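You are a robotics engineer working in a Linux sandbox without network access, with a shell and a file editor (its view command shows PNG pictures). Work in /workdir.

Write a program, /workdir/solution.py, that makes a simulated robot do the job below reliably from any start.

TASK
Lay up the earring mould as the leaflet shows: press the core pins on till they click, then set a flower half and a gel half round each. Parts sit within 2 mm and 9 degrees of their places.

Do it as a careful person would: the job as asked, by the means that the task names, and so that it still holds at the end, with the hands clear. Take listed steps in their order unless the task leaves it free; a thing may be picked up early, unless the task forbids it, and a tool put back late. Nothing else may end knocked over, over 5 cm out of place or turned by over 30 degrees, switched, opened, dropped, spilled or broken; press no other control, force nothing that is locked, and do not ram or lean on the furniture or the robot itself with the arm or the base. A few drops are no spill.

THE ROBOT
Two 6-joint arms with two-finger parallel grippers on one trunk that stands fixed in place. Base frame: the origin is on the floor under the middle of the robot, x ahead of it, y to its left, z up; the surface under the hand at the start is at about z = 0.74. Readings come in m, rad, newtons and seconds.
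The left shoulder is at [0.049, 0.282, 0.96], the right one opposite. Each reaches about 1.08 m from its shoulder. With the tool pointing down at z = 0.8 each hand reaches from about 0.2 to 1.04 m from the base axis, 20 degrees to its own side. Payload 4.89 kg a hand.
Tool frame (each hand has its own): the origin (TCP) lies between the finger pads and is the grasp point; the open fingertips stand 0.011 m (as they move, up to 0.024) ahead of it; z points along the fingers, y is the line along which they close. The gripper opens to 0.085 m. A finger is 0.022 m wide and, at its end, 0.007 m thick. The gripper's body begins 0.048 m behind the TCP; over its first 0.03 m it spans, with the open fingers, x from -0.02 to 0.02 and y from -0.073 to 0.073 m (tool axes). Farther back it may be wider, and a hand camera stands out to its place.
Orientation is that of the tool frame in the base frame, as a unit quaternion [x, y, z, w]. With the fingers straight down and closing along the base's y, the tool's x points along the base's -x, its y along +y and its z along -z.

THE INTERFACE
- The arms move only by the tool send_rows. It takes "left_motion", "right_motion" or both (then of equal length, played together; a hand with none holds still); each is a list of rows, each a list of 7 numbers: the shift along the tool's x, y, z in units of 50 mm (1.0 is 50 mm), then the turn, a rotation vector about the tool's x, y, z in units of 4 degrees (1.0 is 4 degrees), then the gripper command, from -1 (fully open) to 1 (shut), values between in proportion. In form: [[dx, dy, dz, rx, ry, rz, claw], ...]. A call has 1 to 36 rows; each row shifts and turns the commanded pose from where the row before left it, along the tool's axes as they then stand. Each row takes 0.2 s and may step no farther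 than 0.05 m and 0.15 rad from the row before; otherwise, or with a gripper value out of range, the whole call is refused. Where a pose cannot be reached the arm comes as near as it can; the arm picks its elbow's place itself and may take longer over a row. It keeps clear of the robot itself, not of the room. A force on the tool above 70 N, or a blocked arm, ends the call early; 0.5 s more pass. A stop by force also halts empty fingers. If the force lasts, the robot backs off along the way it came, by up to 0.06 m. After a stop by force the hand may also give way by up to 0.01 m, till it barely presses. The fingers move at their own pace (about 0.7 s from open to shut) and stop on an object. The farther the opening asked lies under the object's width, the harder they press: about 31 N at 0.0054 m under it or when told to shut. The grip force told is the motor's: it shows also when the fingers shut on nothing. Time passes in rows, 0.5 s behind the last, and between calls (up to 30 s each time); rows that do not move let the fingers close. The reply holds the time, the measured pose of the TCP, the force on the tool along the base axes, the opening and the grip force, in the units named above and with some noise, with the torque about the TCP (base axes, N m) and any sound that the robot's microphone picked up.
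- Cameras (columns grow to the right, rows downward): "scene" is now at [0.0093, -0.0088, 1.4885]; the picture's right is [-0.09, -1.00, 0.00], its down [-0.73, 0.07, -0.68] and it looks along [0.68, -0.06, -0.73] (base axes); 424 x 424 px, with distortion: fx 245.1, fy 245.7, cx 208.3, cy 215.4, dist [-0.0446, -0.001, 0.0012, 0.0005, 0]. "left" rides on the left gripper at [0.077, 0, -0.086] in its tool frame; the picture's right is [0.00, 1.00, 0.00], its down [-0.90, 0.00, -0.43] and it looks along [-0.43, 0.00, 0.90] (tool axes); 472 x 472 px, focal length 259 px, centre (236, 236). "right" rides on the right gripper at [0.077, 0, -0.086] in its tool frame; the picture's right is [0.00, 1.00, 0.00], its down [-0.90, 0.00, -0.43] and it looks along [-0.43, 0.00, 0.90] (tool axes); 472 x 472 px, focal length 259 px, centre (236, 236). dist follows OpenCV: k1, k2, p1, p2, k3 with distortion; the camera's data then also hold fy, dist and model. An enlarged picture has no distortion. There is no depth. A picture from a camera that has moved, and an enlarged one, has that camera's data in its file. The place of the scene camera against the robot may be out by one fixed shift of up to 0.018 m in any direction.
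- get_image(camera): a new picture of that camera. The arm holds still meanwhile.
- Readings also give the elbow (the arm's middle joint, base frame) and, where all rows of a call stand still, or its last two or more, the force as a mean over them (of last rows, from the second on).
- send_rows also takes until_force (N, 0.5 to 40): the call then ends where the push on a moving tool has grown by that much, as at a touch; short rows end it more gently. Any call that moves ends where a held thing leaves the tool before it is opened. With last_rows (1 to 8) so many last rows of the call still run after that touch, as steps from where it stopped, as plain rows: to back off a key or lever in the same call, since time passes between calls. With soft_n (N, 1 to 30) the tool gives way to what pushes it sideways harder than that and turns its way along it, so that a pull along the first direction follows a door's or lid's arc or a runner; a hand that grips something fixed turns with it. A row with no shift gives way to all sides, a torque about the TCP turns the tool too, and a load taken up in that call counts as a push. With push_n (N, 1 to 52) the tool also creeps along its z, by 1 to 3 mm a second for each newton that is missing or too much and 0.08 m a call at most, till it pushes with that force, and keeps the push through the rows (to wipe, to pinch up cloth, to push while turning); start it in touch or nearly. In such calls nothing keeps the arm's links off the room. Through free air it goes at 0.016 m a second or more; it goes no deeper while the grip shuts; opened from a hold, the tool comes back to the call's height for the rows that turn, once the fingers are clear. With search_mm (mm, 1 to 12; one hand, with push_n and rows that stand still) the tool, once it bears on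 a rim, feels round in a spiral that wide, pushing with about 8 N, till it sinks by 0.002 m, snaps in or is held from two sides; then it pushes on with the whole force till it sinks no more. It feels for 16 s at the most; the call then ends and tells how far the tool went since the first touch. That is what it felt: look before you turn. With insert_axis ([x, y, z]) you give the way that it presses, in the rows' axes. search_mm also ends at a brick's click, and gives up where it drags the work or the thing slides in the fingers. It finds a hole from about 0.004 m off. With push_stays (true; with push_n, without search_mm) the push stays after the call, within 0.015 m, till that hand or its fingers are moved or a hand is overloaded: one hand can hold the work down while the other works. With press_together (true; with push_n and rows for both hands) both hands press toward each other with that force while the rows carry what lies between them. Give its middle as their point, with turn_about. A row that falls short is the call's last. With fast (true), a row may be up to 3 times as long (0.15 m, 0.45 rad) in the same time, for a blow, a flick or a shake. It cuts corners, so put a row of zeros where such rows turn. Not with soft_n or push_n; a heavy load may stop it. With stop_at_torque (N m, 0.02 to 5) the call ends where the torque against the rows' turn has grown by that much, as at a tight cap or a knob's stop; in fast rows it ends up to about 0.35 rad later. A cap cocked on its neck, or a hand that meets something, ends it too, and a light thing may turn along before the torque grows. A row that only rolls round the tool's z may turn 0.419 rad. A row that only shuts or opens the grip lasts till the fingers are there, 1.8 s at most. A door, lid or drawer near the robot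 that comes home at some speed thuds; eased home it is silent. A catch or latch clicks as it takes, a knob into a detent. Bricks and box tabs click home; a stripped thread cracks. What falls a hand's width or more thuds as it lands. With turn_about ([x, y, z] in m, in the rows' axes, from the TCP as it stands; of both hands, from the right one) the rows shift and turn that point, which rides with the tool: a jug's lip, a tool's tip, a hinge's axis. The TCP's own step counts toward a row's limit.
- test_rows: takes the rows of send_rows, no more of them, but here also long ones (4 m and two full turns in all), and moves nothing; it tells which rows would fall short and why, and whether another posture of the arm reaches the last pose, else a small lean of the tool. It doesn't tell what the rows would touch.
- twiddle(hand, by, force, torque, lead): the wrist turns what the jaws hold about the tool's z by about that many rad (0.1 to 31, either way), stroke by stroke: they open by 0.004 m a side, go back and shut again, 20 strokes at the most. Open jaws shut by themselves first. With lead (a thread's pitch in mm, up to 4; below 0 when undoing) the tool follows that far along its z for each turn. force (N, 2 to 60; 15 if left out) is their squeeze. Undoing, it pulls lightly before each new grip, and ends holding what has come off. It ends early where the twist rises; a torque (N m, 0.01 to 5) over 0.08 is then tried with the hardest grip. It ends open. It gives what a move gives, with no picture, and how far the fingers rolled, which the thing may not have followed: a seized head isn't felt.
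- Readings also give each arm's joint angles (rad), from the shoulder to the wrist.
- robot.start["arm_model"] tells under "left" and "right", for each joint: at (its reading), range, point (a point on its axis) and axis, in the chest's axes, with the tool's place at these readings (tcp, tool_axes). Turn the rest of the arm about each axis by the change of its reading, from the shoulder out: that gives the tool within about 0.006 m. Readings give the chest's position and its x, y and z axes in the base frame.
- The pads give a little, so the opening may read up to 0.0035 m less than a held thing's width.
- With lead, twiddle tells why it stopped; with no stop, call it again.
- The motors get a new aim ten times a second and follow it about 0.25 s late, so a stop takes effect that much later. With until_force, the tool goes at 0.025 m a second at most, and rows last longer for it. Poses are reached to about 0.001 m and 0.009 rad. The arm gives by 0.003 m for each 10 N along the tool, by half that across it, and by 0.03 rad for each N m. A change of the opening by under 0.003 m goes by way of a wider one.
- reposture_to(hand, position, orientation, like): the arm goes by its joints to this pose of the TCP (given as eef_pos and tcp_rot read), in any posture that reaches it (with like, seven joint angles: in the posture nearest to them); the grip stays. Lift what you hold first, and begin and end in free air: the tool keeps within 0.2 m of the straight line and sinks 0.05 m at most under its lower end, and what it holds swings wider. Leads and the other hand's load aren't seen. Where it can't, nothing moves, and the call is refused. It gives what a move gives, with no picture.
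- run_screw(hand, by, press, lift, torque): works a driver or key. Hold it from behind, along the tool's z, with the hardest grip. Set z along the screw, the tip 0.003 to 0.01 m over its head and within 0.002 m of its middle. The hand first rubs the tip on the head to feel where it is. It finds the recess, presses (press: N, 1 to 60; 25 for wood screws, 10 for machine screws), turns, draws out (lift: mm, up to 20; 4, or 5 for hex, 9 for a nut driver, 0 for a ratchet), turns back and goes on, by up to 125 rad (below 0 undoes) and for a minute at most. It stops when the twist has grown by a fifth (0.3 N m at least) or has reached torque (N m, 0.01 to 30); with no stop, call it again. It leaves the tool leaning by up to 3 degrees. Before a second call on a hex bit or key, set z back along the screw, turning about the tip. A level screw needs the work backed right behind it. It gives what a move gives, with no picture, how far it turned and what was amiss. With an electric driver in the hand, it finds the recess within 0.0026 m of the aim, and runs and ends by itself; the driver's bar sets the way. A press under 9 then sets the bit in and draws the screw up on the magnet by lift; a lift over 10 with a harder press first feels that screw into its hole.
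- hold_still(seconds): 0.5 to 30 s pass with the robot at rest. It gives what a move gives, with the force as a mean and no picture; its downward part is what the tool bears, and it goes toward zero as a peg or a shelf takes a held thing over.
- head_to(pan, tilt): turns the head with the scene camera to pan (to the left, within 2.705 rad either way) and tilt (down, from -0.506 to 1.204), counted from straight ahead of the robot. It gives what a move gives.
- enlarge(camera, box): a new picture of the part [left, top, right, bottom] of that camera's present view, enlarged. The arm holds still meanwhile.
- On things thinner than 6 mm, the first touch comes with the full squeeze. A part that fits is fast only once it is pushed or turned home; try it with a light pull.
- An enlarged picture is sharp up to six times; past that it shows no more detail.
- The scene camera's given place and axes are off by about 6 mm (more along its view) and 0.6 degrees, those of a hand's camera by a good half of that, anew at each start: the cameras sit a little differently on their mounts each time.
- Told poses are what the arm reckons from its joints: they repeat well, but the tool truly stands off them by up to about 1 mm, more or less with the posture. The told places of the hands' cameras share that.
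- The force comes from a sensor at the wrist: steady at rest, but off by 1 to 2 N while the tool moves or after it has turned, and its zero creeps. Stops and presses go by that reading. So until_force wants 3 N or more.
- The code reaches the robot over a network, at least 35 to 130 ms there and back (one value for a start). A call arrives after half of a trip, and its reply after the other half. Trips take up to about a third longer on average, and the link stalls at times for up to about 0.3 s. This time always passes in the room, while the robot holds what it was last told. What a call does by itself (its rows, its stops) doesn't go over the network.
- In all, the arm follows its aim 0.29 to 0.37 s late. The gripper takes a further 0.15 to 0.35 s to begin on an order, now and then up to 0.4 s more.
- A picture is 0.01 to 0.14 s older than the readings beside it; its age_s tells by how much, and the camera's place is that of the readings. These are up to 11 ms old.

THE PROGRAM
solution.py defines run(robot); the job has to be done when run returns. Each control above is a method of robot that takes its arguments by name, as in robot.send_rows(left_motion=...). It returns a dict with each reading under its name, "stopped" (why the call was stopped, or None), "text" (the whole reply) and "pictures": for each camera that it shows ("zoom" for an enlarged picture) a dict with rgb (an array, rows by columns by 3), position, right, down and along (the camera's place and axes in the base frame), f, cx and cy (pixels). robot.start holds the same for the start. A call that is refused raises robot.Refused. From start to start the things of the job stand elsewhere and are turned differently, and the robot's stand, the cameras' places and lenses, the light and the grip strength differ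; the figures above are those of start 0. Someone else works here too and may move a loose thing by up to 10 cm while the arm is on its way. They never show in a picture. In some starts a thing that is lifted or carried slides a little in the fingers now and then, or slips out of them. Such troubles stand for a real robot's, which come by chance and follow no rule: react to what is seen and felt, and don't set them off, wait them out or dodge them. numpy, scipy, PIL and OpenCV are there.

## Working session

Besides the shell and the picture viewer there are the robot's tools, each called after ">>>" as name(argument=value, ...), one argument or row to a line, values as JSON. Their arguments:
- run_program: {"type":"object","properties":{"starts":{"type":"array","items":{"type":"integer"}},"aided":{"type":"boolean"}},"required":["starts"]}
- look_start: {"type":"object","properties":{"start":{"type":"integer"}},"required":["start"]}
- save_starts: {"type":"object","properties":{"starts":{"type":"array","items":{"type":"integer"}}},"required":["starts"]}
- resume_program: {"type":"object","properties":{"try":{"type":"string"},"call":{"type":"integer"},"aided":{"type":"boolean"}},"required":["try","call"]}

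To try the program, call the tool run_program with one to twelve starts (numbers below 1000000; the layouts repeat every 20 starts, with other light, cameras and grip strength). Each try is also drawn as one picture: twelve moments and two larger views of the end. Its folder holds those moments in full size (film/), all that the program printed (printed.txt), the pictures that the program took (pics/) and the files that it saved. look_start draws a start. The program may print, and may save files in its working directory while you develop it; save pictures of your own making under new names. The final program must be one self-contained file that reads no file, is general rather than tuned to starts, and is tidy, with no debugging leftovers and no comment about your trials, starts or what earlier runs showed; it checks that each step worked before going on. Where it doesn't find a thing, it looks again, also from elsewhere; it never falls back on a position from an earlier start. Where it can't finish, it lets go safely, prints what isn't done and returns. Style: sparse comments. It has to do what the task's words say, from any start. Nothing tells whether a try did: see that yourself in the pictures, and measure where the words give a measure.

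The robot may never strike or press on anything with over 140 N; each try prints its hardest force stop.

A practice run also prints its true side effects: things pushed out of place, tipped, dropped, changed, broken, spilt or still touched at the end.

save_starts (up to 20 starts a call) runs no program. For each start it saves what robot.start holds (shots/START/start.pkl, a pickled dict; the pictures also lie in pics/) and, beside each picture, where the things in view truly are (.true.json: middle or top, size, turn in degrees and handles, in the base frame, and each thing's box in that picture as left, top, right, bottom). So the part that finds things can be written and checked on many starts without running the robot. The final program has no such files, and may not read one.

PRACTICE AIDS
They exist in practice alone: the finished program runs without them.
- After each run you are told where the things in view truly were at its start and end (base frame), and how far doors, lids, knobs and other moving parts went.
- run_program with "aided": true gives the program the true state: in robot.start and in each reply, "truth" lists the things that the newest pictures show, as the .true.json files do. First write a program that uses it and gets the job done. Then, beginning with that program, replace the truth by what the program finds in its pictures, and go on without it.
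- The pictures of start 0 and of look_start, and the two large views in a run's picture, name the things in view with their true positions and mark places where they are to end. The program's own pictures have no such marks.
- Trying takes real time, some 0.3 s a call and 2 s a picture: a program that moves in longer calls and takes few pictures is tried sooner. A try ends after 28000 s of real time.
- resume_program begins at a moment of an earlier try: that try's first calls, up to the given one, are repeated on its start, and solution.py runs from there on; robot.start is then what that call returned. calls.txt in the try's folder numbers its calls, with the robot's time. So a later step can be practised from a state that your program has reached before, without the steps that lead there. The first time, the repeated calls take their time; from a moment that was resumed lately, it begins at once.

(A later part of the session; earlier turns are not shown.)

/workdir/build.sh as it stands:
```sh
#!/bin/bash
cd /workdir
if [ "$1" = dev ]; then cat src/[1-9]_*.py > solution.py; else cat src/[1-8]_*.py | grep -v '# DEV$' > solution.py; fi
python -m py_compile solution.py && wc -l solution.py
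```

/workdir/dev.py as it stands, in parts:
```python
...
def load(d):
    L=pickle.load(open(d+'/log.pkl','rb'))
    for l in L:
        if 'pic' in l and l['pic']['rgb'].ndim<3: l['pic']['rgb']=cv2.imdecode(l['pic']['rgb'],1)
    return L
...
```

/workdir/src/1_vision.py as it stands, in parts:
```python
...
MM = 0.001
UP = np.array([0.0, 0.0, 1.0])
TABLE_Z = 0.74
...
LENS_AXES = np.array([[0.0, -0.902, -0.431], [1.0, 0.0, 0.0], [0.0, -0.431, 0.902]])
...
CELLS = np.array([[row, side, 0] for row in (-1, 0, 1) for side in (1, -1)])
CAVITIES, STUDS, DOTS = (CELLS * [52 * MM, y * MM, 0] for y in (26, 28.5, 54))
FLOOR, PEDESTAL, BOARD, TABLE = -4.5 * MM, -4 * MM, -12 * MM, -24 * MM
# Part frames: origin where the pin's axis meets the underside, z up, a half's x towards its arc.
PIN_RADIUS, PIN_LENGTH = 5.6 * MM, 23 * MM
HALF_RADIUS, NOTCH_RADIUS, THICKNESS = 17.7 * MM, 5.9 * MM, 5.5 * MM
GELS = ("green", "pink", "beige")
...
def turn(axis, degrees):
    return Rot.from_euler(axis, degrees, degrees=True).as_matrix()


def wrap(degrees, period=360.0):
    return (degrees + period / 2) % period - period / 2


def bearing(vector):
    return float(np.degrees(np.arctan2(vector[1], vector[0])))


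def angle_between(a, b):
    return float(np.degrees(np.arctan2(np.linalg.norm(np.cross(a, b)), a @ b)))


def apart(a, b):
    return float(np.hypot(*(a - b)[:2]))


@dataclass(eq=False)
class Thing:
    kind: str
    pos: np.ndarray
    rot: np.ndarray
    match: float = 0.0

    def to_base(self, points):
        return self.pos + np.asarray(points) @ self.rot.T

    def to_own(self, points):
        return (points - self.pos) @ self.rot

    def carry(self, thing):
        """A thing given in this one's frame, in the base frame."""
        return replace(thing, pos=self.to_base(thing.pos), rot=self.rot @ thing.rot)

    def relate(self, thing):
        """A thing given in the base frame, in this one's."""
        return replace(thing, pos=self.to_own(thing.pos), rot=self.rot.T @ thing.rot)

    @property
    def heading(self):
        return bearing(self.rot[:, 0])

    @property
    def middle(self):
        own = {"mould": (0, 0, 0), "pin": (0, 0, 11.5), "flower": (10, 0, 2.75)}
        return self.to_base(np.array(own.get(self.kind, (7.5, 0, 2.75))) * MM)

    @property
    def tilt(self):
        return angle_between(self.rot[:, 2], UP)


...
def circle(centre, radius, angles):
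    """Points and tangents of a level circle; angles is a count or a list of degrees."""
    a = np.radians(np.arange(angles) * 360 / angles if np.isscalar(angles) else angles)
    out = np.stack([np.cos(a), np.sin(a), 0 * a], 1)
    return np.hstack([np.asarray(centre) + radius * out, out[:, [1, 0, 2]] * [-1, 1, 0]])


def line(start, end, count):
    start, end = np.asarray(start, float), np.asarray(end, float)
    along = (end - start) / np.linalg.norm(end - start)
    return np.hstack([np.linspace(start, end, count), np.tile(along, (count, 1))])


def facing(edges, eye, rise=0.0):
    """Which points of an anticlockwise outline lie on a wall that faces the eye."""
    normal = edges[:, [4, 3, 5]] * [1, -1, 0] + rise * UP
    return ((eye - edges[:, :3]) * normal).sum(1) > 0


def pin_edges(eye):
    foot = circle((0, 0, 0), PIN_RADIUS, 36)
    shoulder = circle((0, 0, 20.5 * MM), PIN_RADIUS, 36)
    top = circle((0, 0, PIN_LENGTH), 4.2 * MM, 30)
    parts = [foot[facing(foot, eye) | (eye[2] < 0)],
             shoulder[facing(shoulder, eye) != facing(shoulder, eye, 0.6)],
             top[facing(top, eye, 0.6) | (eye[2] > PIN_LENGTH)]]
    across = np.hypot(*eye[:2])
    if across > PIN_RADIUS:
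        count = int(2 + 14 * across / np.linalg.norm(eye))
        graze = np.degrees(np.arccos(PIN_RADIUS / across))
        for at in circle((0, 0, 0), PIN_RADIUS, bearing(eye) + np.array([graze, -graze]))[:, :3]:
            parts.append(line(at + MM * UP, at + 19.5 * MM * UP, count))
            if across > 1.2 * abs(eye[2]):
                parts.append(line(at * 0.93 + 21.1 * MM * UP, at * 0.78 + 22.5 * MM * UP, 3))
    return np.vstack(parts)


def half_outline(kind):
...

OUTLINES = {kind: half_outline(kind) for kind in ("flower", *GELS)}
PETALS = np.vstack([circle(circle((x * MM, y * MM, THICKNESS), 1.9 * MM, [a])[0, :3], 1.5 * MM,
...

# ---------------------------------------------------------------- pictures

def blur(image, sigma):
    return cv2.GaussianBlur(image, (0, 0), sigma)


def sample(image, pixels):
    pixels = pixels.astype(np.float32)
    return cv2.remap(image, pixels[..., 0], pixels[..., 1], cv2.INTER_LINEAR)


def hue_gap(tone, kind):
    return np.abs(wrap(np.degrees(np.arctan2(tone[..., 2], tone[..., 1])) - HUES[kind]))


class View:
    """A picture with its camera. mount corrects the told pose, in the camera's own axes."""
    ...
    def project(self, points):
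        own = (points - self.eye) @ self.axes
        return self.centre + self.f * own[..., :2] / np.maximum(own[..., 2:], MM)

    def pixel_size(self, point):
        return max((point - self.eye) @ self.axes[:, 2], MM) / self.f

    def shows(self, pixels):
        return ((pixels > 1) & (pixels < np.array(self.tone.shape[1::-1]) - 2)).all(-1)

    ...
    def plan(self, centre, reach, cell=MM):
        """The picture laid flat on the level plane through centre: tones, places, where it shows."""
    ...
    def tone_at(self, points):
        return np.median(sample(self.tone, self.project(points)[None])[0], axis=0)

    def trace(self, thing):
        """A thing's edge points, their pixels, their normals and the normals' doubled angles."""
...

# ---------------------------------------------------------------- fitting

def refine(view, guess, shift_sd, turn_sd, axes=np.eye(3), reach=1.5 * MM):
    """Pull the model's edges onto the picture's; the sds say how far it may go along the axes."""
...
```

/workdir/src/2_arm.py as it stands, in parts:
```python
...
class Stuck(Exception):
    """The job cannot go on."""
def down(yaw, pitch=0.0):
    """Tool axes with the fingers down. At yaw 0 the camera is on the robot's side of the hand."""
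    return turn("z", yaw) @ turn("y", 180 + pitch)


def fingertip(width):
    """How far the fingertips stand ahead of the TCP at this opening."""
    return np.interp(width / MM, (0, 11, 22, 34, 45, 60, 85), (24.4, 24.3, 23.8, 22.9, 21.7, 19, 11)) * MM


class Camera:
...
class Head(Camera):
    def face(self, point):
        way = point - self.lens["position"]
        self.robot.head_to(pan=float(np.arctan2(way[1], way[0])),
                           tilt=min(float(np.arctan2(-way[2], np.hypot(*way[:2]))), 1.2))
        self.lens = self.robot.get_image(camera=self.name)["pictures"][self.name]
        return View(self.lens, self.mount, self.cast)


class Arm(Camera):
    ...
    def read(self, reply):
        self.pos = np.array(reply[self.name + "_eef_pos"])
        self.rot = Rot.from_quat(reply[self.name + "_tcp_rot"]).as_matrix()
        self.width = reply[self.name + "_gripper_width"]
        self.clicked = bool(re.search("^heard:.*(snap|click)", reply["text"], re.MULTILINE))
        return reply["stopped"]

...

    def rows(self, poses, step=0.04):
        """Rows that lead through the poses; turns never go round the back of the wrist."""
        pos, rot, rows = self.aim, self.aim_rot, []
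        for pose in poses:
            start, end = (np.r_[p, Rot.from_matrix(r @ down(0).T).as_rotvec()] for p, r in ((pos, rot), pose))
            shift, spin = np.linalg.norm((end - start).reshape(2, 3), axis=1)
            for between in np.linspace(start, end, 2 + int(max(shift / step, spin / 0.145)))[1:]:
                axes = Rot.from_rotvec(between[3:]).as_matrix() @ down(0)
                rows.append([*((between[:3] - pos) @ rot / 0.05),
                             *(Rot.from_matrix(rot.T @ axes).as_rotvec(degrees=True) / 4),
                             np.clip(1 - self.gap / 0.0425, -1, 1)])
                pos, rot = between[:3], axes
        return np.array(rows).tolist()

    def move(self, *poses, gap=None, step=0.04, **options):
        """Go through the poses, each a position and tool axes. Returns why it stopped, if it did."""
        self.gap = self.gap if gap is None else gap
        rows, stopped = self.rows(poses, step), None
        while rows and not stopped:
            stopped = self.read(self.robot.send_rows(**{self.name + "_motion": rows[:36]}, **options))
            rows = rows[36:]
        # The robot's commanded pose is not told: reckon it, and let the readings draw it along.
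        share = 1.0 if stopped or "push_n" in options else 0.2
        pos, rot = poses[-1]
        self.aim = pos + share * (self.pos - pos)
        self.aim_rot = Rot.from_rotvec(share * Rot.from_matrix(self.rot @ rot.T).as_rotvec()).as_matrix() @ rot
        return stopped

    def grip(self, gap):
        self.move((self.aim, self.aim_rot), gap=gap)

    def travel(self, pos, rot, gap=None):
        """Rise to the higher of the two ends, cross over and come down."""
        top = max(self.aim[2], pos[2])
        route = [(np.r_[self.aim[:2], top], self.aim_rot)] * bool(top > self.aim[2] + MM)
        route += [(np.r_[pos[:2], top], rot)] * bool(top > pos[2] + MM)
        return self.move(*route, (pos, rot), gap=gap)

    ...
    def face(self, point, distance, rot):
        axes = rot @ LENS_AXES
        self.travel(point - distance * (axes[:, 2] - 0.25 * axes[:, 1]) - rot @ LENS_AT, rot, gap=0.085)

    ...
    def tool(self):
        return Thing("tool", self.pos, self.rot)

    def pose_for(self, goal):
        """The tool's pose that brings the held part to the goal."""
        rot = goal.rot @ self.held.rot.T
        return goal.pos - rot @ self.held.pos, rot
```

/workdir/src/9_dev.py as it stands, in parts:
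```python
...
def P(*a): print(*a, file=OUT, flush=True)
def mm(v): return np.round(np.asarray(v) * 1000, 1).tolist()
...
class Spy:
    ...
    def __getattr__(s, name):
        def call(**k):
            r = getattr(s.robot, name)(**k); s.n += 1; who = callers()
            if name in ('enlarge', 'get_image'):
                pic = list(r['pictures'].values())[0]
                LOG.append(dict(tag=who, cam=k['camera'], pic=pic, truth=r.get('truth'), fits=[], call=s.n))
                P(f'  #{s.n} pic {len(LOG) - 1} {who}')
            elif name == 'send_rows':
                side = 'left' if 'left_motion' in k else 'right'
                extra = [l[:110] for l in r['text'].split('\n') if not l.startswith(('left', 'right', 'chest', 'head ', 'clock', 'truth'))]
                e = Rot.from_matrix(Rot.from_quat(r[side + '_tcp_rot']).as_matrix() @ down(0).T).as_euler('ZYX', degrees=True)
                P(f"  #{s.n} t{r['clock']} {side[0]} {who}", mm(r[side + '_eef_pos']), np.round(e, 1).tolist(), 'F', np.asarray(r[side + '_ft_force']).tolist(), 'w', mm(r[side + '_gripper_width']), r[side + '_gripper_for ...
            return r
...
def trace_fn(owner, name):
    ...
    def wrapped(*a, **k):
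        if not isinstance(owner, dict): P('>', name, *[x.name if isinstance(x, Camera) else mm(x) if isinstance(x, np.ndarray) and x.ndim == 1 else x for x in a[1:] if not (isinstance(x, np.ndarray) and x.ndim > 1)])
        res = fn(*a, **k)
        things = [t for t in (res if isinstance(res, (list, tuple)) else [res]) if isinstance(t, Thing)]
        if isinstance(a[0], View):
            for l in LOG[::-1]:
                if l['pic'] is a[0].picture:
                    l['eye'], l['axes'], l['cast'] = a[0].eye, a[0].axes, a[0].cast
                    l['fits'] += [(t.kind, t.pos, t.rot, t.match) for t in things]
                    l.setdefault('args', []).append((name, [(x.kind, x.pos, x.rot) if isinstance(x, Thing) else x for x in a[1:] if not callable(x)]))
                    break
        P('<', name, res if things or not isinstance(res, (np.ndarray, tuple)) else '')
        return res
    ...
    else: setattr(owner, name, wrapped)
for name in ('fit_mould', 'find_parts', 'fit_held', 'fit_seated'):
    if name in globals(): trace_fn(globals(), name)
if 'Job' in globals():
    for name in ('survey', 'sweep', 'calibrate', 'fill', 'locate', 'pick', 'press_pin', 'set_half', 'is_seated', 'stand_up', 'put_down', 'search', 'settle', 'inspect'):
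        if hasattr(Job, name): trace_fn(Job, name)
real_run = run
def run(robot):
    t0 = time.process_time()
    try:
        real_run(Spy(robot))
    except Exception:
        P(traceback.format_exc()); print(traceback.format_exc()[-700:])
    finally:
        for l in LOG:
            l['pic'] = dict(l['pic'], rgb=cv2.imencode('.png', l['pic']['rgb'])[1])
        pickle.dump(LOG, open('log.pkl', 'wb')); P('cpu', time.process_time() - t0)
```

View /workdir/m.png

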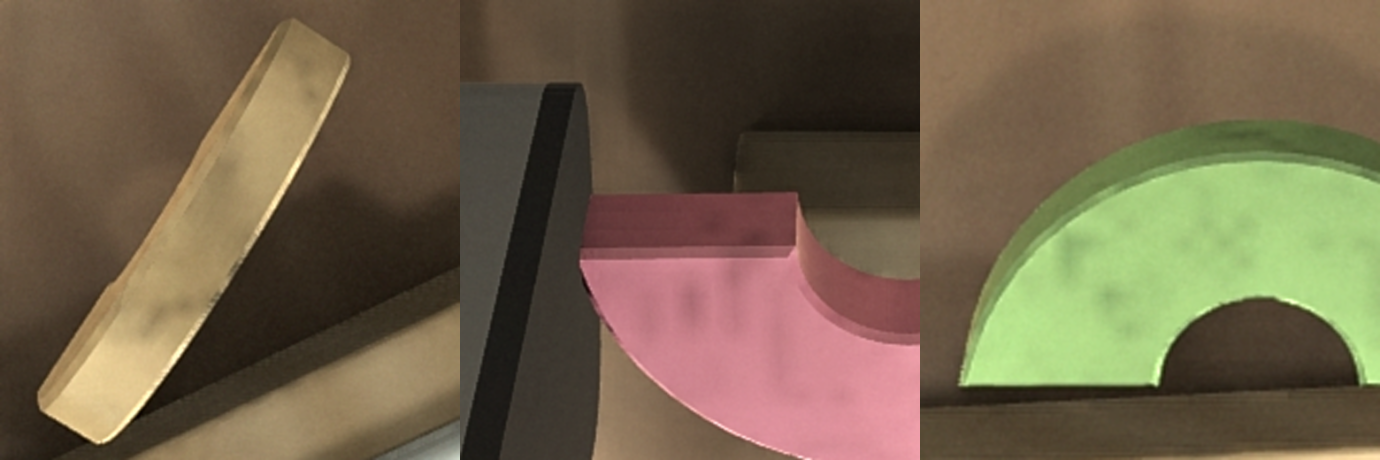

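```bash
cd /workdir && python - <<'E'
p='src/1_vision.py';s=open(p).read()
def sub(a,b,new):
    global s
    i=s.index(a);j=s.index(b,i) if b else len(s);s=s[:i]+new+s[j:]
s=s.replace('''    match: float = 0.0
''','''    match: float = 0.0
    sunk: float = 0.0
''')
s=s.replace('''class Thing:
''','''class Thing:
    """A posed thing; match is how well it fits a picture, sunk how much of its foot is hidden."""
''')
sub('def pin_edges','    shoulder =','''def pin_edges(eye, sunk):
    foot = circle(sunk * UP, PIN_RADIUS, 36)
''')
s=s.replace('''             top[facing(top, eye, 0.6) | (eye[2] > PIN_LENGTH)]]
''','''             top[facing(top, eye, 0.6) | (eye[2] > PIN_LENGTH)]]
    if eye[2] < -0.3 * np.linalg.norm(eye):
        parts.append(circle((0, 0, 0), SOCKET_RADIUS, 16))
''')
s=s.replace("line(at + MM * UP, at + 19.5","line(at + (sunk + MM) * UP, at + 19.5")
s=s.replace("PIN_RADIUS, PIN_LENGTH = 5.6 * MM, 23 * MM","PIN_RADIUS, PIN_LENGTH, SOCKET_RADIUS = 5.6 * MM, 23 * MM, 3.5 * MM")
sub('OUTLINES = ','# ---------------------------------------------------------------- pictures','''def half_edges(kind, eye, sunk):
    near, far = THICKNESS - 0.3 * MM, max(sunk, 0.3 * MM)
    if eye[2] < THICKNESS / 2:
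        near, far = far, near
    outline, lift = OUTLINES[kind], np.r_[UP, 0, 0, 0]
    wall = facing(outline, eye)
    parts = [outline[~wall] + near * lift, outline[wall] + far * lift]
    if kind == "flower" and abs(eye[2]) > 0.25 * np.linalg.norm(eye):
        parts += [outline[wall][::2] + near * lift, PETALS + near * lift]
    return np.vstack(parts)


OUTLINES = {kind: half_outline(kind) for kind in ("flower", *GELS)}
PETALS = np.vstack([circle(circle((x * MM, y * MM, 0), 1.9 * MM, [a])[0, :3], 1.5 * MM,
                           a + np.array([-60, 0, 60]))
                    for x, y, first in BLOSSOMS for a in first + 90 * np.arange(4)])
FACE = np.array([circle((-1.2 * MM, 0, THICKNESS / 2), r * MM, np.linspace(-70, 70, 15))[:, :3]
                 for r in (9.5, 11.7, 14)])
SPINE = line(4 * MM * UP, 19 * MM * UP, 9)[:, :3]
SKINS = {kind: np.vstack([outline[:, :3] + z * MM * UP for z in (0.2, 1.9, 3.6, 5.3)])
         for kind, outline in OUTLINES.items()}
SKINS["pin"] = np.vstack([circle(z * MM * UP, PIN_RADIUS if z < 21 else 4.2 * MM, 24)[:, :3]
                          for z in np.linspace(0, 23, 10)])
MOULD_EDGES = np.vstack([circle(dot, 4 * MM, 24) for dot in DOTS]
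                        + [circle(cavity - 0.5 * MM * UP, 18 * MM, 24) for cavity in CAVITIES])


def visible_edges(thing, eye):
    """Points and tangents, in the base frame, of the edges that show from the eye."""
    eye = thing.to_own(eye)
    if thing.kind == "mould":
        edges = MOULD_EDGES
    elif thing.kind == "pin":
        edges = pin_edges(eye, thing.sunk)
    else:
        edges = half_edges(thing.kind, eye, thing.sunk)
    return thing.to_base(edges[:, :3]), edges[:, 3:] @ thing.rot.T


''')
s=s.replace('''    @property
    def tilt(self):''','''    @property
    def skin(self):
        return self.to_base(SKINS[self.kind])

    @property
    def tilt(self):''')
sub('\n\n# ---------------------------------------------------------------- fitting',None,'''
    def probe(self, thing, width, axes):
        """Per edge point: how it moves with the pose, how far off the picture's edge is, how clear."""
        points, pixels, normals, doubled = self.trace(thing)
        width = width / self.pixel_size(thing.middle)
        steps = np.linspace(-2.5, 2.5, 31)
        probes = pixels[:, None] + width * steps[:, None] * normals[:, None]
        pull = np.maximum((sample(self.contrast, probes) * doubled[:, None]).sum(2), 0)
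        pull = (pull * np.exp(-steps ** 2 / 4)) ** 3
        offset = (pull @ steps) / (pull.sum(1) + 1e-12)
        clear = np.maximum((sample(self.edges, probes) * doubled[:, None]).sum(2), 0)
        moves = [*axes.T, *(np.cross(axis, points - thing.middle) for axis in axes.T)]
        slope = np.stack([((self.project(points + 1e-5 * move) - pixels) * normals).sum(1)
                          for move in moves], 1) / (1e-5 * width)
        return slope, offset, clear.max(1), clear[:, np.abs(steps) < 0.6].max(1)

    def cover(self, things):
        """Per pixel: 1 where one of these parts is."""
        mask = np.zeros(self.tone.shape[:2], np.float32)
        for thing in things:
            if self.shows(self.project(thing.skin)).any():
                cv2.fillConvexPoly(mask, cv2.convexHull(np.int32(self.project(thing.skin).round())), 1)
        return cv2.dilate(mask, np.ones((5, 5)))


# ---------------------------------------------------------------- fitting

def attitudes(tilts, spins):
    """Rotations that lean z by each tilt towards all sides, with each spin about it."""
    return [turn("z", side) @ turn("y", tilt) @ turn("z", spin) for tilt in tilts
            for side in np.arange(0, 360, 360 / max(1, round(22 * np.sin(np.radians(tilt)))))
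            for spin in spins]


SPINS = range(0, 360, 15)
RESTING = {"pin": attitudes((0, 90), [0]), "flower": attitudes((0, 180), SPINS),
           **dict.fromkeys(GELS, attitudes([0], SPINS))}
TUMBLED = {"pin": attitudes((20, 45, 70, 110, 135, 160, 180), [0]),
           "flower": attitudes((20, 42, 66, 90, 114, 138, 160), SPINS),
           **dict.fromkeys(GELS, attitudes((20, 42, 66, 90), SPINS))}


def best_of(things):
    return max(things, key=lambda thing: thing.match)


def refine(views, guess, shift_sd, turn_sd, axes=np.eye(3), reach=1.5 * MM):
    """Pull the model's edges onto the pictures'; the sds say how far it may go along the axes."""
    sd = np.r_[np.ones(3) * shift_sd, np.radians(np.ones(3) * turn_sd)]
    thing, pivot, x = guess, guess.middle, np.zeros(6)
    finest = max(0.22 * MM, *(0.9 * view.pixel_size(pivot) for view in views))
    for width in np.r_[np.geomspace(max(reach, 1.5 * finest), finest, 11), [finest] * 4]:
        slope, offset, near, on = map(np.concatenate, zip(*(v.probe(thing, width, axes) for v in views)))
        slope, weight = slope * sd, near * np.exp(-offset ** 2 / 2)
        x += np.linalg.solve(slope.T * weight @ slope + np.eye(6), slope.T @ (weight * offset) - x)
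        spin = Rot.from_rotvec(axes @ (x * sd)[3:]).as_matrix()
        thing = replace(guess, pos=pivot + axes @ (x * sd)[:3] + spin @ (guess.pos - pivot),
                        rot=spin @ guess.rot)
    return replace(thing, match=float(np.mean(on * np.exp(-offset ** 2 / 3))))


def grid(xs, ys):
    return np.stack(np.meshgrid(xs, ys, [0.0]), -1).reshape(-1, 3)


def best_guesses(view, guesses, reach, step, count):
    """Slide each guess over the picture and keep those whose edges agree with it best."""
    middle = guesses[0].middle
    step = max(step, view.pixel_size(middle))
    field = blur(view.edges, 0.7 * step / view.pixel_size(middle))
    steps = np.arange(-round(reach / step), round(reach / step) + 1) * step
    shifts = grid(steps, steps)
    slides = view.project(middle + shifts) - view.project(middle)
    scored = []
    for guess in guesses:
        _, pixels, _, doubled = view.trace(guess)
        score = sample(field, slides[:, None] + pixels).reshape(len(shifts), -1) @ doubled.ravel()
        scored.append(replace(guess, pos=guess.pos + shifts[score.argmax()], match=score.max() / len(pixels)))
    return sorted(scored, key=lambda thing: -thing.match)[:count]


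def centred(kind, middle, rot):
    return Thing(kind, middle - Thing(kind, np.zeros(3), rot).middle, rot)


def squared(part):
    """The part turned the shortest way onto a face, or onto its side."""
    axis = np.cross(UP, part.rot[:, 2])
    spin = Rot.from_rotvec(-np.radians(wrap(part.tilt, 90)) * axis / (np.linalg.norm(axis) + 1e-12))
    return centred(part.kind, part.middle, spin.as_matrix() @ part.rot)


def polish(views, guess):
    """The best fit near the guess; a part counts as resting square unless it plainly leans."""
    close = views[0].pixel_size(guess.middle) < 0.4 * MM
    shift_sd = (0.02, 0.02, 0.02 if close else MM)
    free = refine(views, guess, shift_sd, (10, 10, 20) if close else (2, 2, 20))
    square = refine(views, squared(free), shift_sd, (0, 0, 20))
    return square if square.match > free.match - 0.04 else replace(free, match=free.match - 0.04)


def has_colour(view, thing):
    """Pins and gel halves are plain in their colour, flower halves mottled."""
    spots = thing.to_base(SPINE[None] if thing.kind == "pin" else FACE)
    tones = sample(view.tone, view.project(spots))
    mottled = np.abs(np.diff(tones[..., 1] - tones[..., 2])).mean() > 0.05
    if thing.kind == "flower":
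        return mottled
    right = (hue_gap(tones, thing.kind) < 28) & (np.hypot(tones[..., 1], tones[..., 2]) > 0.07)
    return right.mean() > 0.4 and (thing.kind == "pin" or not mottled)


def likeness(tone, kind):
    bright, red, yellow = cv2.split(tone)
    vivid = np.hypot(red, yellow)
    if kind in ("flower", "pink"):
        return np.clip((red - yellow - 0.03) / 0.12, 0, 1) * (red > 0.08)
    like = (hue_gap(tone, kind) < 30) & (vivid > (0.1 if kind == "beige" else 0.18))
    if kind == "beige":
        around = cv2.medianBlur(np.uint8(np.clip(tone * [40, 200, 200], 0, 255)), 51) / [40, 200, 200]
        over = bright - around[..., 0]
        like &= (over > 0.3) | ((around[..., 1:].sum(2) < 0.2) & (over > -0.4))
    return np.float32(like)


def peaks(image, size, least, count):
    found = np.argwhere((image == cv2.dilate(image, np.ones((size, size)))) & (image > least))
    return sorted(map(tuple, found), key=lambda at: -image[at])[:count]


def coincide(a, b):
    return (a.kind == "pin") == (b.kind == "pin") and apart(a.middle, b.middle) < 9 * MM


def distinct(things):
    kept = []
    for thing in sorted(things, key=lambda thing: -thing.match):
        if not any(coincide(thing, other) for other in kept):
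            kept.append(thing)
    return kept


def find_parts(view, kind, centre, reach, known, tumbled):
    """The parts of a kind within reach of centre, but for the known ones."""
    def fits(middle, rots, count):
        guesses = best_guesses(view, [centred(kind, middle, rot) for rot in rots], 9 * MM, 1.3 * MM, count)
        return [part for part in (polish([view], guess) for guess in guesses) if part.match > 0.56
                and has_colour(view, part) and not any(coincide(part, other) for other in known)]

    tone, places, shown = view.plan(centre, reach)
    like = np.float32(likeness(tone, kind) * shown * (1 - sample(view.cover(known), view.project(places))))
    size = 4 if kind == "pin" else 6
    found = []
    for at in peaks(blur(like, size) - blur(like, 3 * size), 13, 0.05 if kind == "flower" else 0.13, 14):
        parts = fits(places[at], RESTING[kind], 4)
        if tumbled and not any(part.match > 0.85 for part in parts):
            parts += fits(places[at], TUMBLED[kind], 10)
        found += [best_of(parts)] if parts else []
    return distinct(found)


def confirm(views, part):
    """A part's pose from two sides, trying the poses that look alike in the first view."""
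    ray = (part.middle - views[0].eye) / np.linalg.norm(part.middle - views[0].eye)
    mirrored = (np.eye(3) - 2 * np.outer(ray, ray)) @ part.rot @ np.diag([1, 1, -1])
    rots = [rot @ turn("x", flip) for rot in (part.rot, mirrored) for flip in (0, 180)]
    return best_of([polish(views, centred(part.kind, part.middle + depth * MM * ray, rot))
                    for rot in rots for depth in range(-9, 10, 3)])


def fit_held(view, part, tool_axes):
    """A part in the fingers: at the height where it was gripped, unless it has plainly slid."""
    still = best_of([refine([view], part, (2 * MM, 0.3 * MM, 0), (0, 0, 4), tool_axes, reach * MM)
                     for reach in (1.5, 3)])
    slid = best_of([refine([view], part, (5 * MM, 0.3 * MM, 5 * MM), (3, 12, 5), tool_axes, reach * MM)
                    for reach in (1.5, 3, 5)])
    return still if still.match > slid.match - 0.06 else slid


def mould_guesses(view):
    """Pale patches of the mould's size that have something darker or browner on all four sides."""
    cell = 5 * MM
    tone, places, shown = view.plan(np.array([0.7, 0, TABLE_Z - TABLE]), 0.6, cell)
    pale = np.float32(np.where(shown, tone[..., 0] - 2 * np.hypot(tone[..., 1], tone[..., 2]), 5))
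    x, y = np.mgrid[-28:29, -28:29] * cell
    scores, headings = [], range(-90, 90, 10)
    for heading in headings:
        u, v, _ = np.moveaxis(np.dstack([x, y, 0 * x]) @ turn("z", heading), 2, 0)
        inside = (abs(u) < 0.08) & (abs(v) < 0.06)
        sides = [(abs(u - s * 0.105) < 0.014) & (abs(v) < 0.06) for s in (1, -1)]
        sides += [(abs(v - s * 0.085) < 0.014) & (abs(u) < 0.08) for s in (1, -1)]
        steps = [cv2.filter2D(pale, -1, inside / inside.sum() - side / side.sum()) for side in sides]
        scores.append(np.min(steps, axis=0) + np.mean(steps, axis=0))
    best, which = np.max(scores, axis=0) * shown, np.argmax(scores, axis=0)
    return [Thing("mould", places[at], turn("z", headings[which[at]])) for at in peaks(best, 21, 0.3, 3)]


def fit_mould(view, guess, slack):
    """The mould's pose near the guess, which may be turned by up to slack degrees."""
    guesses = [replace(guess, pos=guess.pos + dz * MM * UP, rot=turn("z", a) @ guess.rot)
               for a in range(-slack, slack + 1, 2) for dz in range(-24, 25, 6)]
    return best_of([refine([view], thing, 0.02, (0.7, 0.7, 3), reach=3 * MM)
                    for thing in best_guesses(view, guesses, 50 * MM, 2.5 * MM, 4)])


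def dot_tones(view, mould):
    """The colour of each dot against the white round it, and that white."""
    white = np.array([view.tone_at(mould.to_base(circle(dot, 6.5 * MM, 16)[:, :3])) for dot in DOTS])
    dots = np.array([view.tone_at(mould.to_base(circle(dot, 1.5 * MM, 8)[:, :3])) for dot in DOTS])
    return dots - white, white


def find_dot(view, spot):
    """The middle of the coloured dot near spot, or NaN if it does not show whole."""
    cell = 0.2 * MM
    for _ in range(3):
        tone, places, shown = view.plan(spot, 7 * MM, cell)
        radius = np.linalg.norm(places - spot, axis=2) / MM
        white = np.median(tone[(radius > 6) & (radius < 7)], axis=0)
        colour = np.linalg.norm((tone - white)[..., 1:], axis=2) * (radius < 7)
        dot = places[colour >= np.percentile(colour, 88) / 2]
        spot = dot.mean(0)
    whole = abs(np.sqrt(len(dot) / np.pi) * cell - 4 * MM) < 0.3 * MM and dot.std(0).max() < 2.2 * MM
    return spot if whole and shown.all() else np.full(3, np.nan)
''')
open(p,'w').write(s)

p='src/2_arm.py';s=open(p).read()
sub('    def move(self','    def grip(','''    def move(self, *poses, gap=None, step=0.04, **options):
        """Go through the poses, each a position and tool axes. Returns why it stopped, if it did."""
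        self.gap = self.gap if gap is None else gap
        stopped = None
        for pos, rot in poses:
            rows = self.rows(pos, rot, step)
            while rows and not stopped:
                stopped = self.read(self.robot.send_rows(**{self.name + "_motion": rows[:36]}, **options))
                rows = rows[36:]
            shift, spin = self.pos - pos, Rot.from_matrix(self.rot @ rot.T).as_rotvec()
            if not stopped and (np.linalg.norm(shift) > 3 * MM or np.linalg.norm(spin) > 0.03):
                stopped = "short of its aim"
            # The commanded pose is not told: reckon it, and let the readings draw it along.
            share = 1.0 if stopped or "push_n" in options else 0.2
            self.aim, self.aim_rot = pos + share * shift, Rot.from_rotvec(share * spin).as_matrix() @ rot
            if stopped:
                break
        return stopped

''')
sub('    def rows(self','    def move(self','''    def rows(self, goal, goal_rot, step):
        """Rows that lead straight to a pose; turns never go round the back of the wrist."""
        pos, rot, rows = self.aim, self.aim_rot, []
        start, end = (np.r_[p, Rot.from_matrix(r @ down(0).T).as_rotvec()]
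                      for p, r in ((pos, rot), (goal, goal_rot)))
        shift, spin = np.linalg.norm((end - start).reshape(2, 3), axis=1)
        for between in np.linspace(start, end, 2 + int(max(shift / step, spin / 0.145)))[1:]:
            axes = Rot.from_rotvec(between[3:]).as_matrix() @ down(0)
            rows.append([*((between[:3] - pos) @ rot / 0.05),
                         *(Rot.from_matrix(rot.T @ axes).as_rotvec(degrees=True) / 4),
                         np.clip(1 - self.gap / 0.0425, -1, 1)])
            pos, rot = between[:3], axes
        return np.array(rows).tolist()

''')
sub('    def travel(self','    @property\n    def tool','''    def drawn_in(self, pos):
        """The nearest place at the same height that the hand reaches with its fingers down."""
        rise = pos[2] + 0.242 - self.root[2]
        reach = np.hypot(np.sqrt(0.805 ** 2 - rise ** 2) + 0.1, 0.14)
        return pos + (self.root - pos) * (1, 1, 0) * max(0, 1 - reach / apart(pos, self.root))

    def travel(self, pos, rot, gap=None, step=0.04):
        """Rise to the higher of the two ends, cross over and come down."""
        top = max(self.aim[2], pos[2])
        route = [(self.drawn_in(np.r_[end[:2], top]), axes)
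                 for end, axes in ((self.aim, self.aim_rot), (pos, rot)) if top > end[2] + 3 * MM]
        return self.move(*route, (pos, rot), gap=gap, step=step)

    def lower(self, pos, force):
        """Move on to pos, or till something is touched."""
        return self.move((pos, self.aim_rot), step=2 * MM, until_force=force)

    def park(self):
        home = np.array([0.5, 1.15 * self.root[1], TABLE_Z + 0.32])
        if np.linalg.norm(self.pos - home) > 0.01 and self.travel(home, down(0)):
            raise Stuck(f"the {self.name} arm cannot get out of the way")

''')
open(p,'w').write(s)
E
cat > src/3_job.py <<'E'


# ---------------------------------------------------------------- the job

STEPS = ("pin", "flower", "gel")
KINDS = ("pin", "flower", *GELS)
HOVER, CARRY = 38 * MM, 25 * MM
REACH, YAW_LIMIT = 0.91, 115
# The board, the stops and the mould in the mould's frame: front, back, half width, top.
BLOCKS = ((-0.116, 0.416, 0.351, BOARD), (-0.094, 0.094, 0.046, PEDESTAL),
          (-0.06, 0.06, 0.074, PEDESTAL), (-0.085, 0.085, 0.065, 0.0))


class Mishap(Exception):
    """A step went wrong in a way that another try can mend."""


@dataclass
class Grip:
    """Where the fingertips go, the tool's axes, the part's width there and the opening before."""
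    tips: np.ndarray
    rot: np.ndarray
    width: float
    gap: float
    cost: float = 0.0


def yaw_of(rot):
    return wrap(bearing(rot[:, 1]) - 90)


def seatable(part, rot):
    """Whether a part taken with these tool axes can go straight into the mould."""
    return part.tilt < 8 and (part.kind == "pin" or abs(part.rot[:, 1] @ rot[:, 1]) > 0.99)


def pinch(skin):
    """How closing pads meet these points, given from the fingertips: the width and how unsure it is."""
    def between(margin):
        return skin[(np.abs(skin[:, 0]) < 11 * MM - margin) & (skin[:, 2] < -margin)]

    held, core = between(0), between(1.5 * MM)
    if len(held) < 4:
        return 0.0, 100.0
    width = np.ptp(held[:, 1])
    one, other = (held[side * held[:, 1] > (side * held[:, 1]).max() - 0.25 * MM][:, ::2] for side in (1, -1))
    skew = np.linalg.norm(one[:, None] - other, axis=2).min() / (width + 10 * MM)
    wedge = (width - np.ptp(core[:, 1])) / MM if len(core) else 4
    return width, 25 * skew + 2 * min(wedge, 4)


class Job:
    def __init__(self, robot):
        self.head = Head(robot, "scene")
        self.arms = [Arm(robot, name) for name in ("right", "left")]
        self.arm = self.mould = self.colours = self.urgent = None
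        self.parts, self.pedestals, self.failed, self.done = [], [], [], set()
        self.searches = 0

    def place(self, step, cell):
        """Where a step's part belongs: flowers on the inner side of the pin, gels by their dot."""
        side = CELLS[cell][1] * (1 if step == "gel" else -1)
        kind = self.colours[cell] if step == "gel" else step
        sunk = -FLOOR * (step != "pin" or ("flower", cell) in self.done)
        return self.mould.carry(Thing(kind, STUDS[cell] + FLOOR * UP, turn("z", 90 * side), sunk=sunk))

    def placed(self):
        return [self.place(*key) for key in self.done]

    def undone(self):
        return [key for key in product(STEPS, range(len(CELLS))) if key not in self.done]

    def nearest_arm(self, point):
        return min(self.arms, key=lambda arm: apart(arm.root, point))

    def hover(self, point, rot, gap, height=HOVER):
        """Bring the empty hand's fingertips above the point, this high over the mould."""
        pos = np.r_[point[:2], self.mould.pos[2] + height] - rot[:, 2] * fingertip(gap)
        stopped = self.arm.travel(self.arm.drawn_in(pos), rot, gap=gap)
        if stopped:
            raise Mishap(f"the arm was {stopped}")

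    # ------------------------------------------------------------ finding things

    def find_mould(self):
        for spot in ((0.65, 0), (0.55, -0.35), (0.55, 0.35)):
            for guess in mould_guesses(self.head.face(np.r_[spot, TABLE_Z])):
                self.head.face(guess.pos)
                view = self.head.look(guess.pos, 0.32)
                mould = fit_mould(view, (mould_guesses(view) or [guess])[0], 6)
                if mould.match > 0.55:
                    self.head.cast = self.head.cast + np.median(dot_tones(view, mould)[1], 0) * (0, 1, 1)
                    return replace(mould, rot=turn("z", mould.heading))
        raise Stuck("the mould is not in sight")

    def loose_parts(self, view, mould, centre, reach, kinds, tumbled):
        """The parts in a view that are not laid up yet; mould is where that camera has it."""
        known = [mould.carry(self.mould.relate(part)) for part in self.placed()]
        found = distinct([mould.relate(part) for kind in kinds
                          for part in find_parts(view, kind, centre, reach, known, kind in tumbled)])
        return [self.mould.carry(part) for part in found if TABLE - 5 * MM < part.middle[2] < 30 * MM
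                and (part.middle[0] < 0.215 or abs(part.middle[1]) > 0.25)]

    def survey(self, missing=(), wide=False):
        """List the loose parts with the scene camera; the missing kinds may lie any way up."""
        for arm in self.arms:
            arm.park()
        seen = self.find_mould()
        if not self.head.mould or apart(seen.pos, self.head.mould.pos) > 0.015:
            self.head.mould = self.mould = seen
            for arm in self.arms:
                arm.mould = None
        tiles = grid((0, -0.3), (0, 0.29, -0.29, 0.55, -0.55)) if wide else grid([0], (0, 0.29, -0.29))
        self.parts = distinct([part for centre in seen.to_base(tiles) for part in self.loose_parts(
            self.head.look(centre, 0.36), seen, centre, 0.24, KINDS, missing)])

    def sweep(self, kinds, yaw):
        """Look for parts from above, with the hand cameras."""
        for own in grid((0, -0.19, 0.13), (0, -0.17, 0.17, -0.33, 0.33)):
            self.use(self.nearest_arm(self.mould.to_base(own)))
            centre = self.mould.to_base(own + PEDESTAL * UP)
            self.hover(centre - 0.04 * down(yaw)[:, 0], down(yaw), 0.085, 0.12)
            found = self.loose_parts(self.arm.look(centre, 0.22), self.mould, centre, 0.13, kinds, kinds)
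            self.parts = distinct(self.parts + found)
            if any(part.match > 0.72 for part in found):
                return

    def search(self, kinds):
        self.searches += 1
        if self.searches > 5:
            raise Stuck(f"no loose {' or '.join(sorted(kinds))} part is to be found")
        if self.searches in (1, 3):
            self.survey(kinds, wide=self.searches > 1)
        else:
            self.sweep(kinds, {2: 0, 4: 80, 5: -80}[self.searches])

    def calibrate(self, arm):
        """Find the mould and the hand camera's mount together, from four stands, and read the dots."""
        views, pixels, tones = [], [], []
        outward = bearing(self.mould.pos - arm.root)
        for side, ahead, inward, height in ((-1, 0.07, 0.09, 0.14), (-1, 0.03, 0, 0.06),
                                            (1, 0.03, 0, 0.06), (1, 0, 0.09, 0.14)):
            rot = down(outward + 90 * side)
            self.hover(self.mould.pos - ahead * rot[:, 0] + inward * down(outward)[:, 0], rot, 0.085, height)
            view = arm.look(self.mould.pos, 0.22)
            fit = fit_mould(view, self.mould, 2)
            if fit.match < 0.55:
                raise Mishap(f"the {arm.name} hand's camera does not make out the mould")
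            self.mould = replace(fit, rot=turn("z", fit.heading))
            views.append(view)
            pixels.append([view.project(find_dot(view, dot)) for dot in fit.to_base(DOTS)])
            tones.append(dot_tones(view, fit))

        def misfit(x):
            dots = x[6:9] + DOTS @ turn("z", np.degrees(x[9])).T
            errors = np.array([View(view.picture, x, 0).project(dots) for view in views]) - pixels
            return np.r_[np.nan_to_num(errors).ravel(), 20 * (x[:6] - arm.mount)]

        start = np.r_[arm.mount, self.mould.pos, np.radians(self.mould.heading)]
        x = least_squares(misfit, start, loss="soft_l1", f_scale=0.5, x_scale=MM).x
        self.mould = Thing("mould", x[6:9], turn("z", np.degrees(x[9])))
        # Pictures leave open how far the camera is behind the fingertips; a touch settles it.
        rise = self.feel(self.mould.to_base((-0.026, 0, 0)), rot, 11 * MM, 20 * MM) - x[8]
        P('  cal', mm(x), np.abs(misfit(x)).max(), np.isnan(pixels).sum() // 2, 'rise', mm(rise))  # DEV
        arm.mount = x[:6] - np.r_[rise * LENS_AXES[2], 0, 0, 0]
        arm.mould = replace(self.mould, pos=x[6:9] + rise * UP)
        dots, white = np.median(tones, axis=0)
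        arm.cast = arm.cast + np.median(white, axis=0) * (0, 1, 1)
        self.colours = self.colours or min(
            permutations(GELS * 2), key=lambda kinds: sum(map(hue_gap, dots, kinds)))

    def feel(self, point, rot, gap, slack):
        """The height at which the fingertips meet something, within slack of the point's."""
        arm, pos = self.arm, point + fingertip(gap) * UP
        self.hover(point, rot, gap)
        arm.move((pos + slack * UP, rot), step=10 * MM)
        touched = arm.lower(pos - slack * UP, force=4)
        height = arm.pos[2] - fingertip(arm.width)
        self.let_go()
        if not touched:
            raise Mishap("the fingers felt nothing where something should be")
        return height

    def use(self, arm):
        for other in self.arms:
            if other is not arm:
                other.park()
        self.arm = arm
        if not arm.mould:
            self.calibrate(arm)
        self.mould = arm.mould

    def track_mould(self, view):
        """Follow the mould's play between its stops by the dots in view."""
        shifts = np.array([find_dot(view, dot) - dot for dot in self.mould.to_base(DOTS)])
        if np.isnan(shifts).all():
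            self.arm.mould = self.head.mould = None
            raise Mishap("the mould is not where it was")
        P('  dots', mm(shifts[~np.isnan(shifts[:, 0]), :2]))  # DEV
        self.mould = self.arm.mould = replace(self.mould, pos=self.mould.pos + np.nanmedian(shifts, axis=0))

    def inspect(self, part, span):
        """The loose part of this kind that is now at or near the part's place, and the view of it."""
        view = self.arm.look(part.middle, span)
        found = self.loose_parts(view, self.mould, part.middle, 0.65 * span, [part.kind], [part.kind])
        found = [new for new in found
                 if not any(coincide(new, other) for other in self.parts if other is not part)]
        return max(found, default=None, key=lambda new: new.match - apart(new.middle, part.middle)), view

    def locate(self, part):
        """Hover over a part till a close look finds it right under the hand."""
        for _ in range(4):
            rot = self.plan_grip(part).rot
            self.hover(part.middle, rot, 50 * MM)
            for span in (0.07, 0.16, 0.3):
                seen, view = self.inspect(part, span)
                if seen:
                    break
            if seen and span < 0.1 and apart(seen.middle, part.middle) < 15 * MM:
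                return self.note(part, self.measure(seen, view))
            part = self.note(part, seen)
        self.note(part, None)

    def note(self, old, new):
        self.parts = [part for part in self.parts if part is not old] + [new] * bool(new)
        self.urgent = new
        if not new:
            raise Mishap(f"the {old.kind} part is not where it was")
        return new

    def measure(self, part, view):
        """Settle a part's pose: by the level it stands on, or else by a look from another side."""
        levels = self.mould.pos[2] + np.array([TABLE, BOARD, PEDESTAL, 0])
        rise, ray = min(levels - part.pos[2], key=abs), part.middle - view.eye
        if part.tilt < 1 and abs(rise) < 2 * MM and part.match > 0.75:
            return replace(part, pos=part.pos + ray * rise / ray[2])
        yaw = yaw_of(self.arm.rot)
        self.hover(part.middle, down(yaw - np.copysign(90, yaw)), 50 * MM)
        other = self.arm.look(part.middle, 0.07)
        found = self.loose_parts(other, self.mould, part.middle, 0.04, [part.kind], [part.kind])
        part = best_of([confirm([view, other], part)] + [confirm([other, view], new) for new in found])
        return part if part.match > 0.55 else None

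    # ------------------------------------------------------------ taking and putting down

    def relief(self, part):
        """A function that tells how high things stand round a part, but for the part itself."""
        bumps = [(*self.mould.to_base((*spot[:2], PEDESTAL)), 11 * MM) for spot in self.pedestals]
        for thing in self.parts + self.placed():
            if thing is not part and apart(thing.middle, part.middle) < 0.07:
                core = thing.to_base(SPINE if thing.kind == "pin" else FACE[1]) + 2.7 * MM * UP
                bumps += [(*spot, 2.5 * MM) for spot in thing.skin[::3]] + [(*spot, 4 * MM) for spot in core]
        bumps = np.reshape(bumps, (-1, 4))

        def highest(points):
            x, y, _ = self.mould.to_own(points).T
            tops = [top for front, back, half_width, top in BLOCKS
                    if ((x > front) & (x < back) & (np.abs(y) < half_width)).any()]
            met = (np.linalg.norm(points[:, None, :2] - bumps[:, :2], axis=2) < bumps[:, 3]).any(0)
            return max([self.mould.pos[2] + max([TABLE] + tops), *bumps[met, 2]])

        return highest

    def plan_grip(self, part):
        """The surest grip from above that meets nothing else and has not failed before."""
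        skin, highest, grips = part.skin, self.relief(part), []
        deepest = max(skin[:, 2].min() + 1.3 * MM, skin[:, 2].max() - 12.5 * MM)
        if part.kind == "pin":
            centre, natural = part.middle, bearing(part.rot[:, 2]) if abs(part.tilt - 90) < 80 else 0
        else:
            centre, natural = part.to_base((3 * MM, 0, THICKNESS / 2)), yaw_of(part.rot) + 180
        for turned, shift, room in product(range(-180, 180, 15), range(-12, 13, 3), (5, 2)):
            rot = down(natural + turned)
            if abs(yaw_of(rot)) > YAW_LIMIT:
                continue
            own = (skin - centre) @ rot - (shift * MM, 0, 0)
            across = own[np.abs(own[:, 0]) < 12 * MM, 1]
            if len(across) < 20:
                continue
            tips = centre + rot @ (shift * MM, (across.min() + across.max()) / 2, 0)
            gap = np.ptp(across) + 2 * room * MM
            swept = np.linspace(np.ptp(across) / 2 + MM, gap / 2 + 8 * MM, 4)
            soles = tips + grid(np.linspace(-11.5, 11.5, 7) * MM, np.r_[swept, -swept]) @ rot.T
            tips[2] = max(deepest, highest(soles) + 0.4 * MM)
            width, cost = pinch((skin - tips) @ rot)
            hand = self.mould.to_own(tips + grid((-0.02, 0.07), (-0.06, 0.06)) @ rot.T)
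            cost += 100 * max(0, hand[:, 0].max() - 0.22, np.abs(hand[:, 1]).max() - 0.41)
            cost += 0.5 * (tips[2] - deepest) / MM + abs(shift) / 6 + abs(turned) / 400 - room / 10
            cost += sum(4 for old in self.failed
                        if apart(old.tips, tips) < 7 * MM and abs(old.rot[:, 1] @ rot[:, 1]) > 0.95)
            grips.append(Grip(tips, rot, width, gap, cost - 2 * seatable(part, rot)))
        return min(grips, key=lambda grip: grip.cost)

    def take(self, part, grip):
        arm, rot = self.arm, grip.rot
        pos = grip.tips - rot[:, 2] * fingertip(grip.width)
        P('  grip', mm(grip.tips), round(yaw_of(rot)), mm([grip.width, grip.gap]), round(grip.cost, 1))  # DEV
        self.failed.append(grip)
        self.hover(grip.tips, rot, grip.gap)
        if arm.move((pos, rot), step=5 * MM, until_force=5):
            if arm.pos[2] > pos[2] + 2 * MM:
                raise Mishap("the fingers met something on the way down")
            arm.move((arm.pos + 0.5 * MM * UP, rot))
        arm.grip(grip.width - 5 * MM if grip.width > 30 * MM else 0)
        if arm.width < arm.gap + 2 * MM or arm.width > grip.width + 3 * MM:
            arm.grip(grip.gap)
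            raise Mishap(f"the fingers did not close on the {part.kind} part")
        if part.kind == "pin" and part.tilt < 8:
            part = replace(part, rot=part.rot @ turn("z", yaw_of(rot) - part.heading))
        arm.held = arm.tool.relate(replace(part, pos=part.pos + rot[:, 1] * ((arm.pos - pos) @ rot[:, 1])))
        self.parts = [other for other in self.parts if not coincide(other, part)]
        arm.move((arm.aim + 12 * MM * UP, rot), step=6 * MM)
        self.check_hold()
        self.failed.pop()

    def check_hold(self):
        arm = self.arm
        if arm.width < arm.gap + 1.5 * MM:
            part, arm.held = arm.tool.carry(arm.held), None
            self.note(None, centred(part.kind, np.r_[part.middle[:2], self.mould.pos[2] + PEDESTAL], part.rot))
            raise Mishap(f"the {part.kind} part slipped out of the fingers")

    def underside(self, rot):
        """How far the fingers or the held part reach below the TCP with these tool axes."""
        soles = grid((-11 * MM, 11 * MM), np.array([-1, 1]) * (self.arm.width / 2 + 7 * MM))
        return -(np.vstack([soles + fingertip(self.arm.width) * UP, self.arm.held.skin]) @ rot[2]).min()

    def carry(self, pos, rot):
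        """Bring the held part, clear of the pins, to above this pose of the tool."""
        arm = self.arm
        height = self.mould.pos[2] + CARRY + max(self.underside(rot), self.underside(arm.rot))
        stopped = arm.travel(np.r_[pos[:2], height], rot, step=0.025)
        self.check_hold()
        if stopped:
            raise Mishap(f"the arm was {stopped}")

    def let_go(self):
        arm = self.arm
        if arm.held:
            arm.grip(arm.width + 7 * MM)
            arm.held = None
        height = self.mould.pos[2] + HOVER + fingertip(arm.width)
        if arm.aim[2] < height - 2 * MM:
            arm.move((np.r_[arm.aim[:2], height], arm.aim_rot))

    def free_spot(self):
        """A bare place on the table in front of the board."""
        def rating(spot):
            room = min([apart(spot + (ahead, 0, 0), part.middle)
                        for part in self.parts for ahead in (0, 0.06)] + [0.1])
            return room - 0.05 * apart(spot, self.arm.pos)

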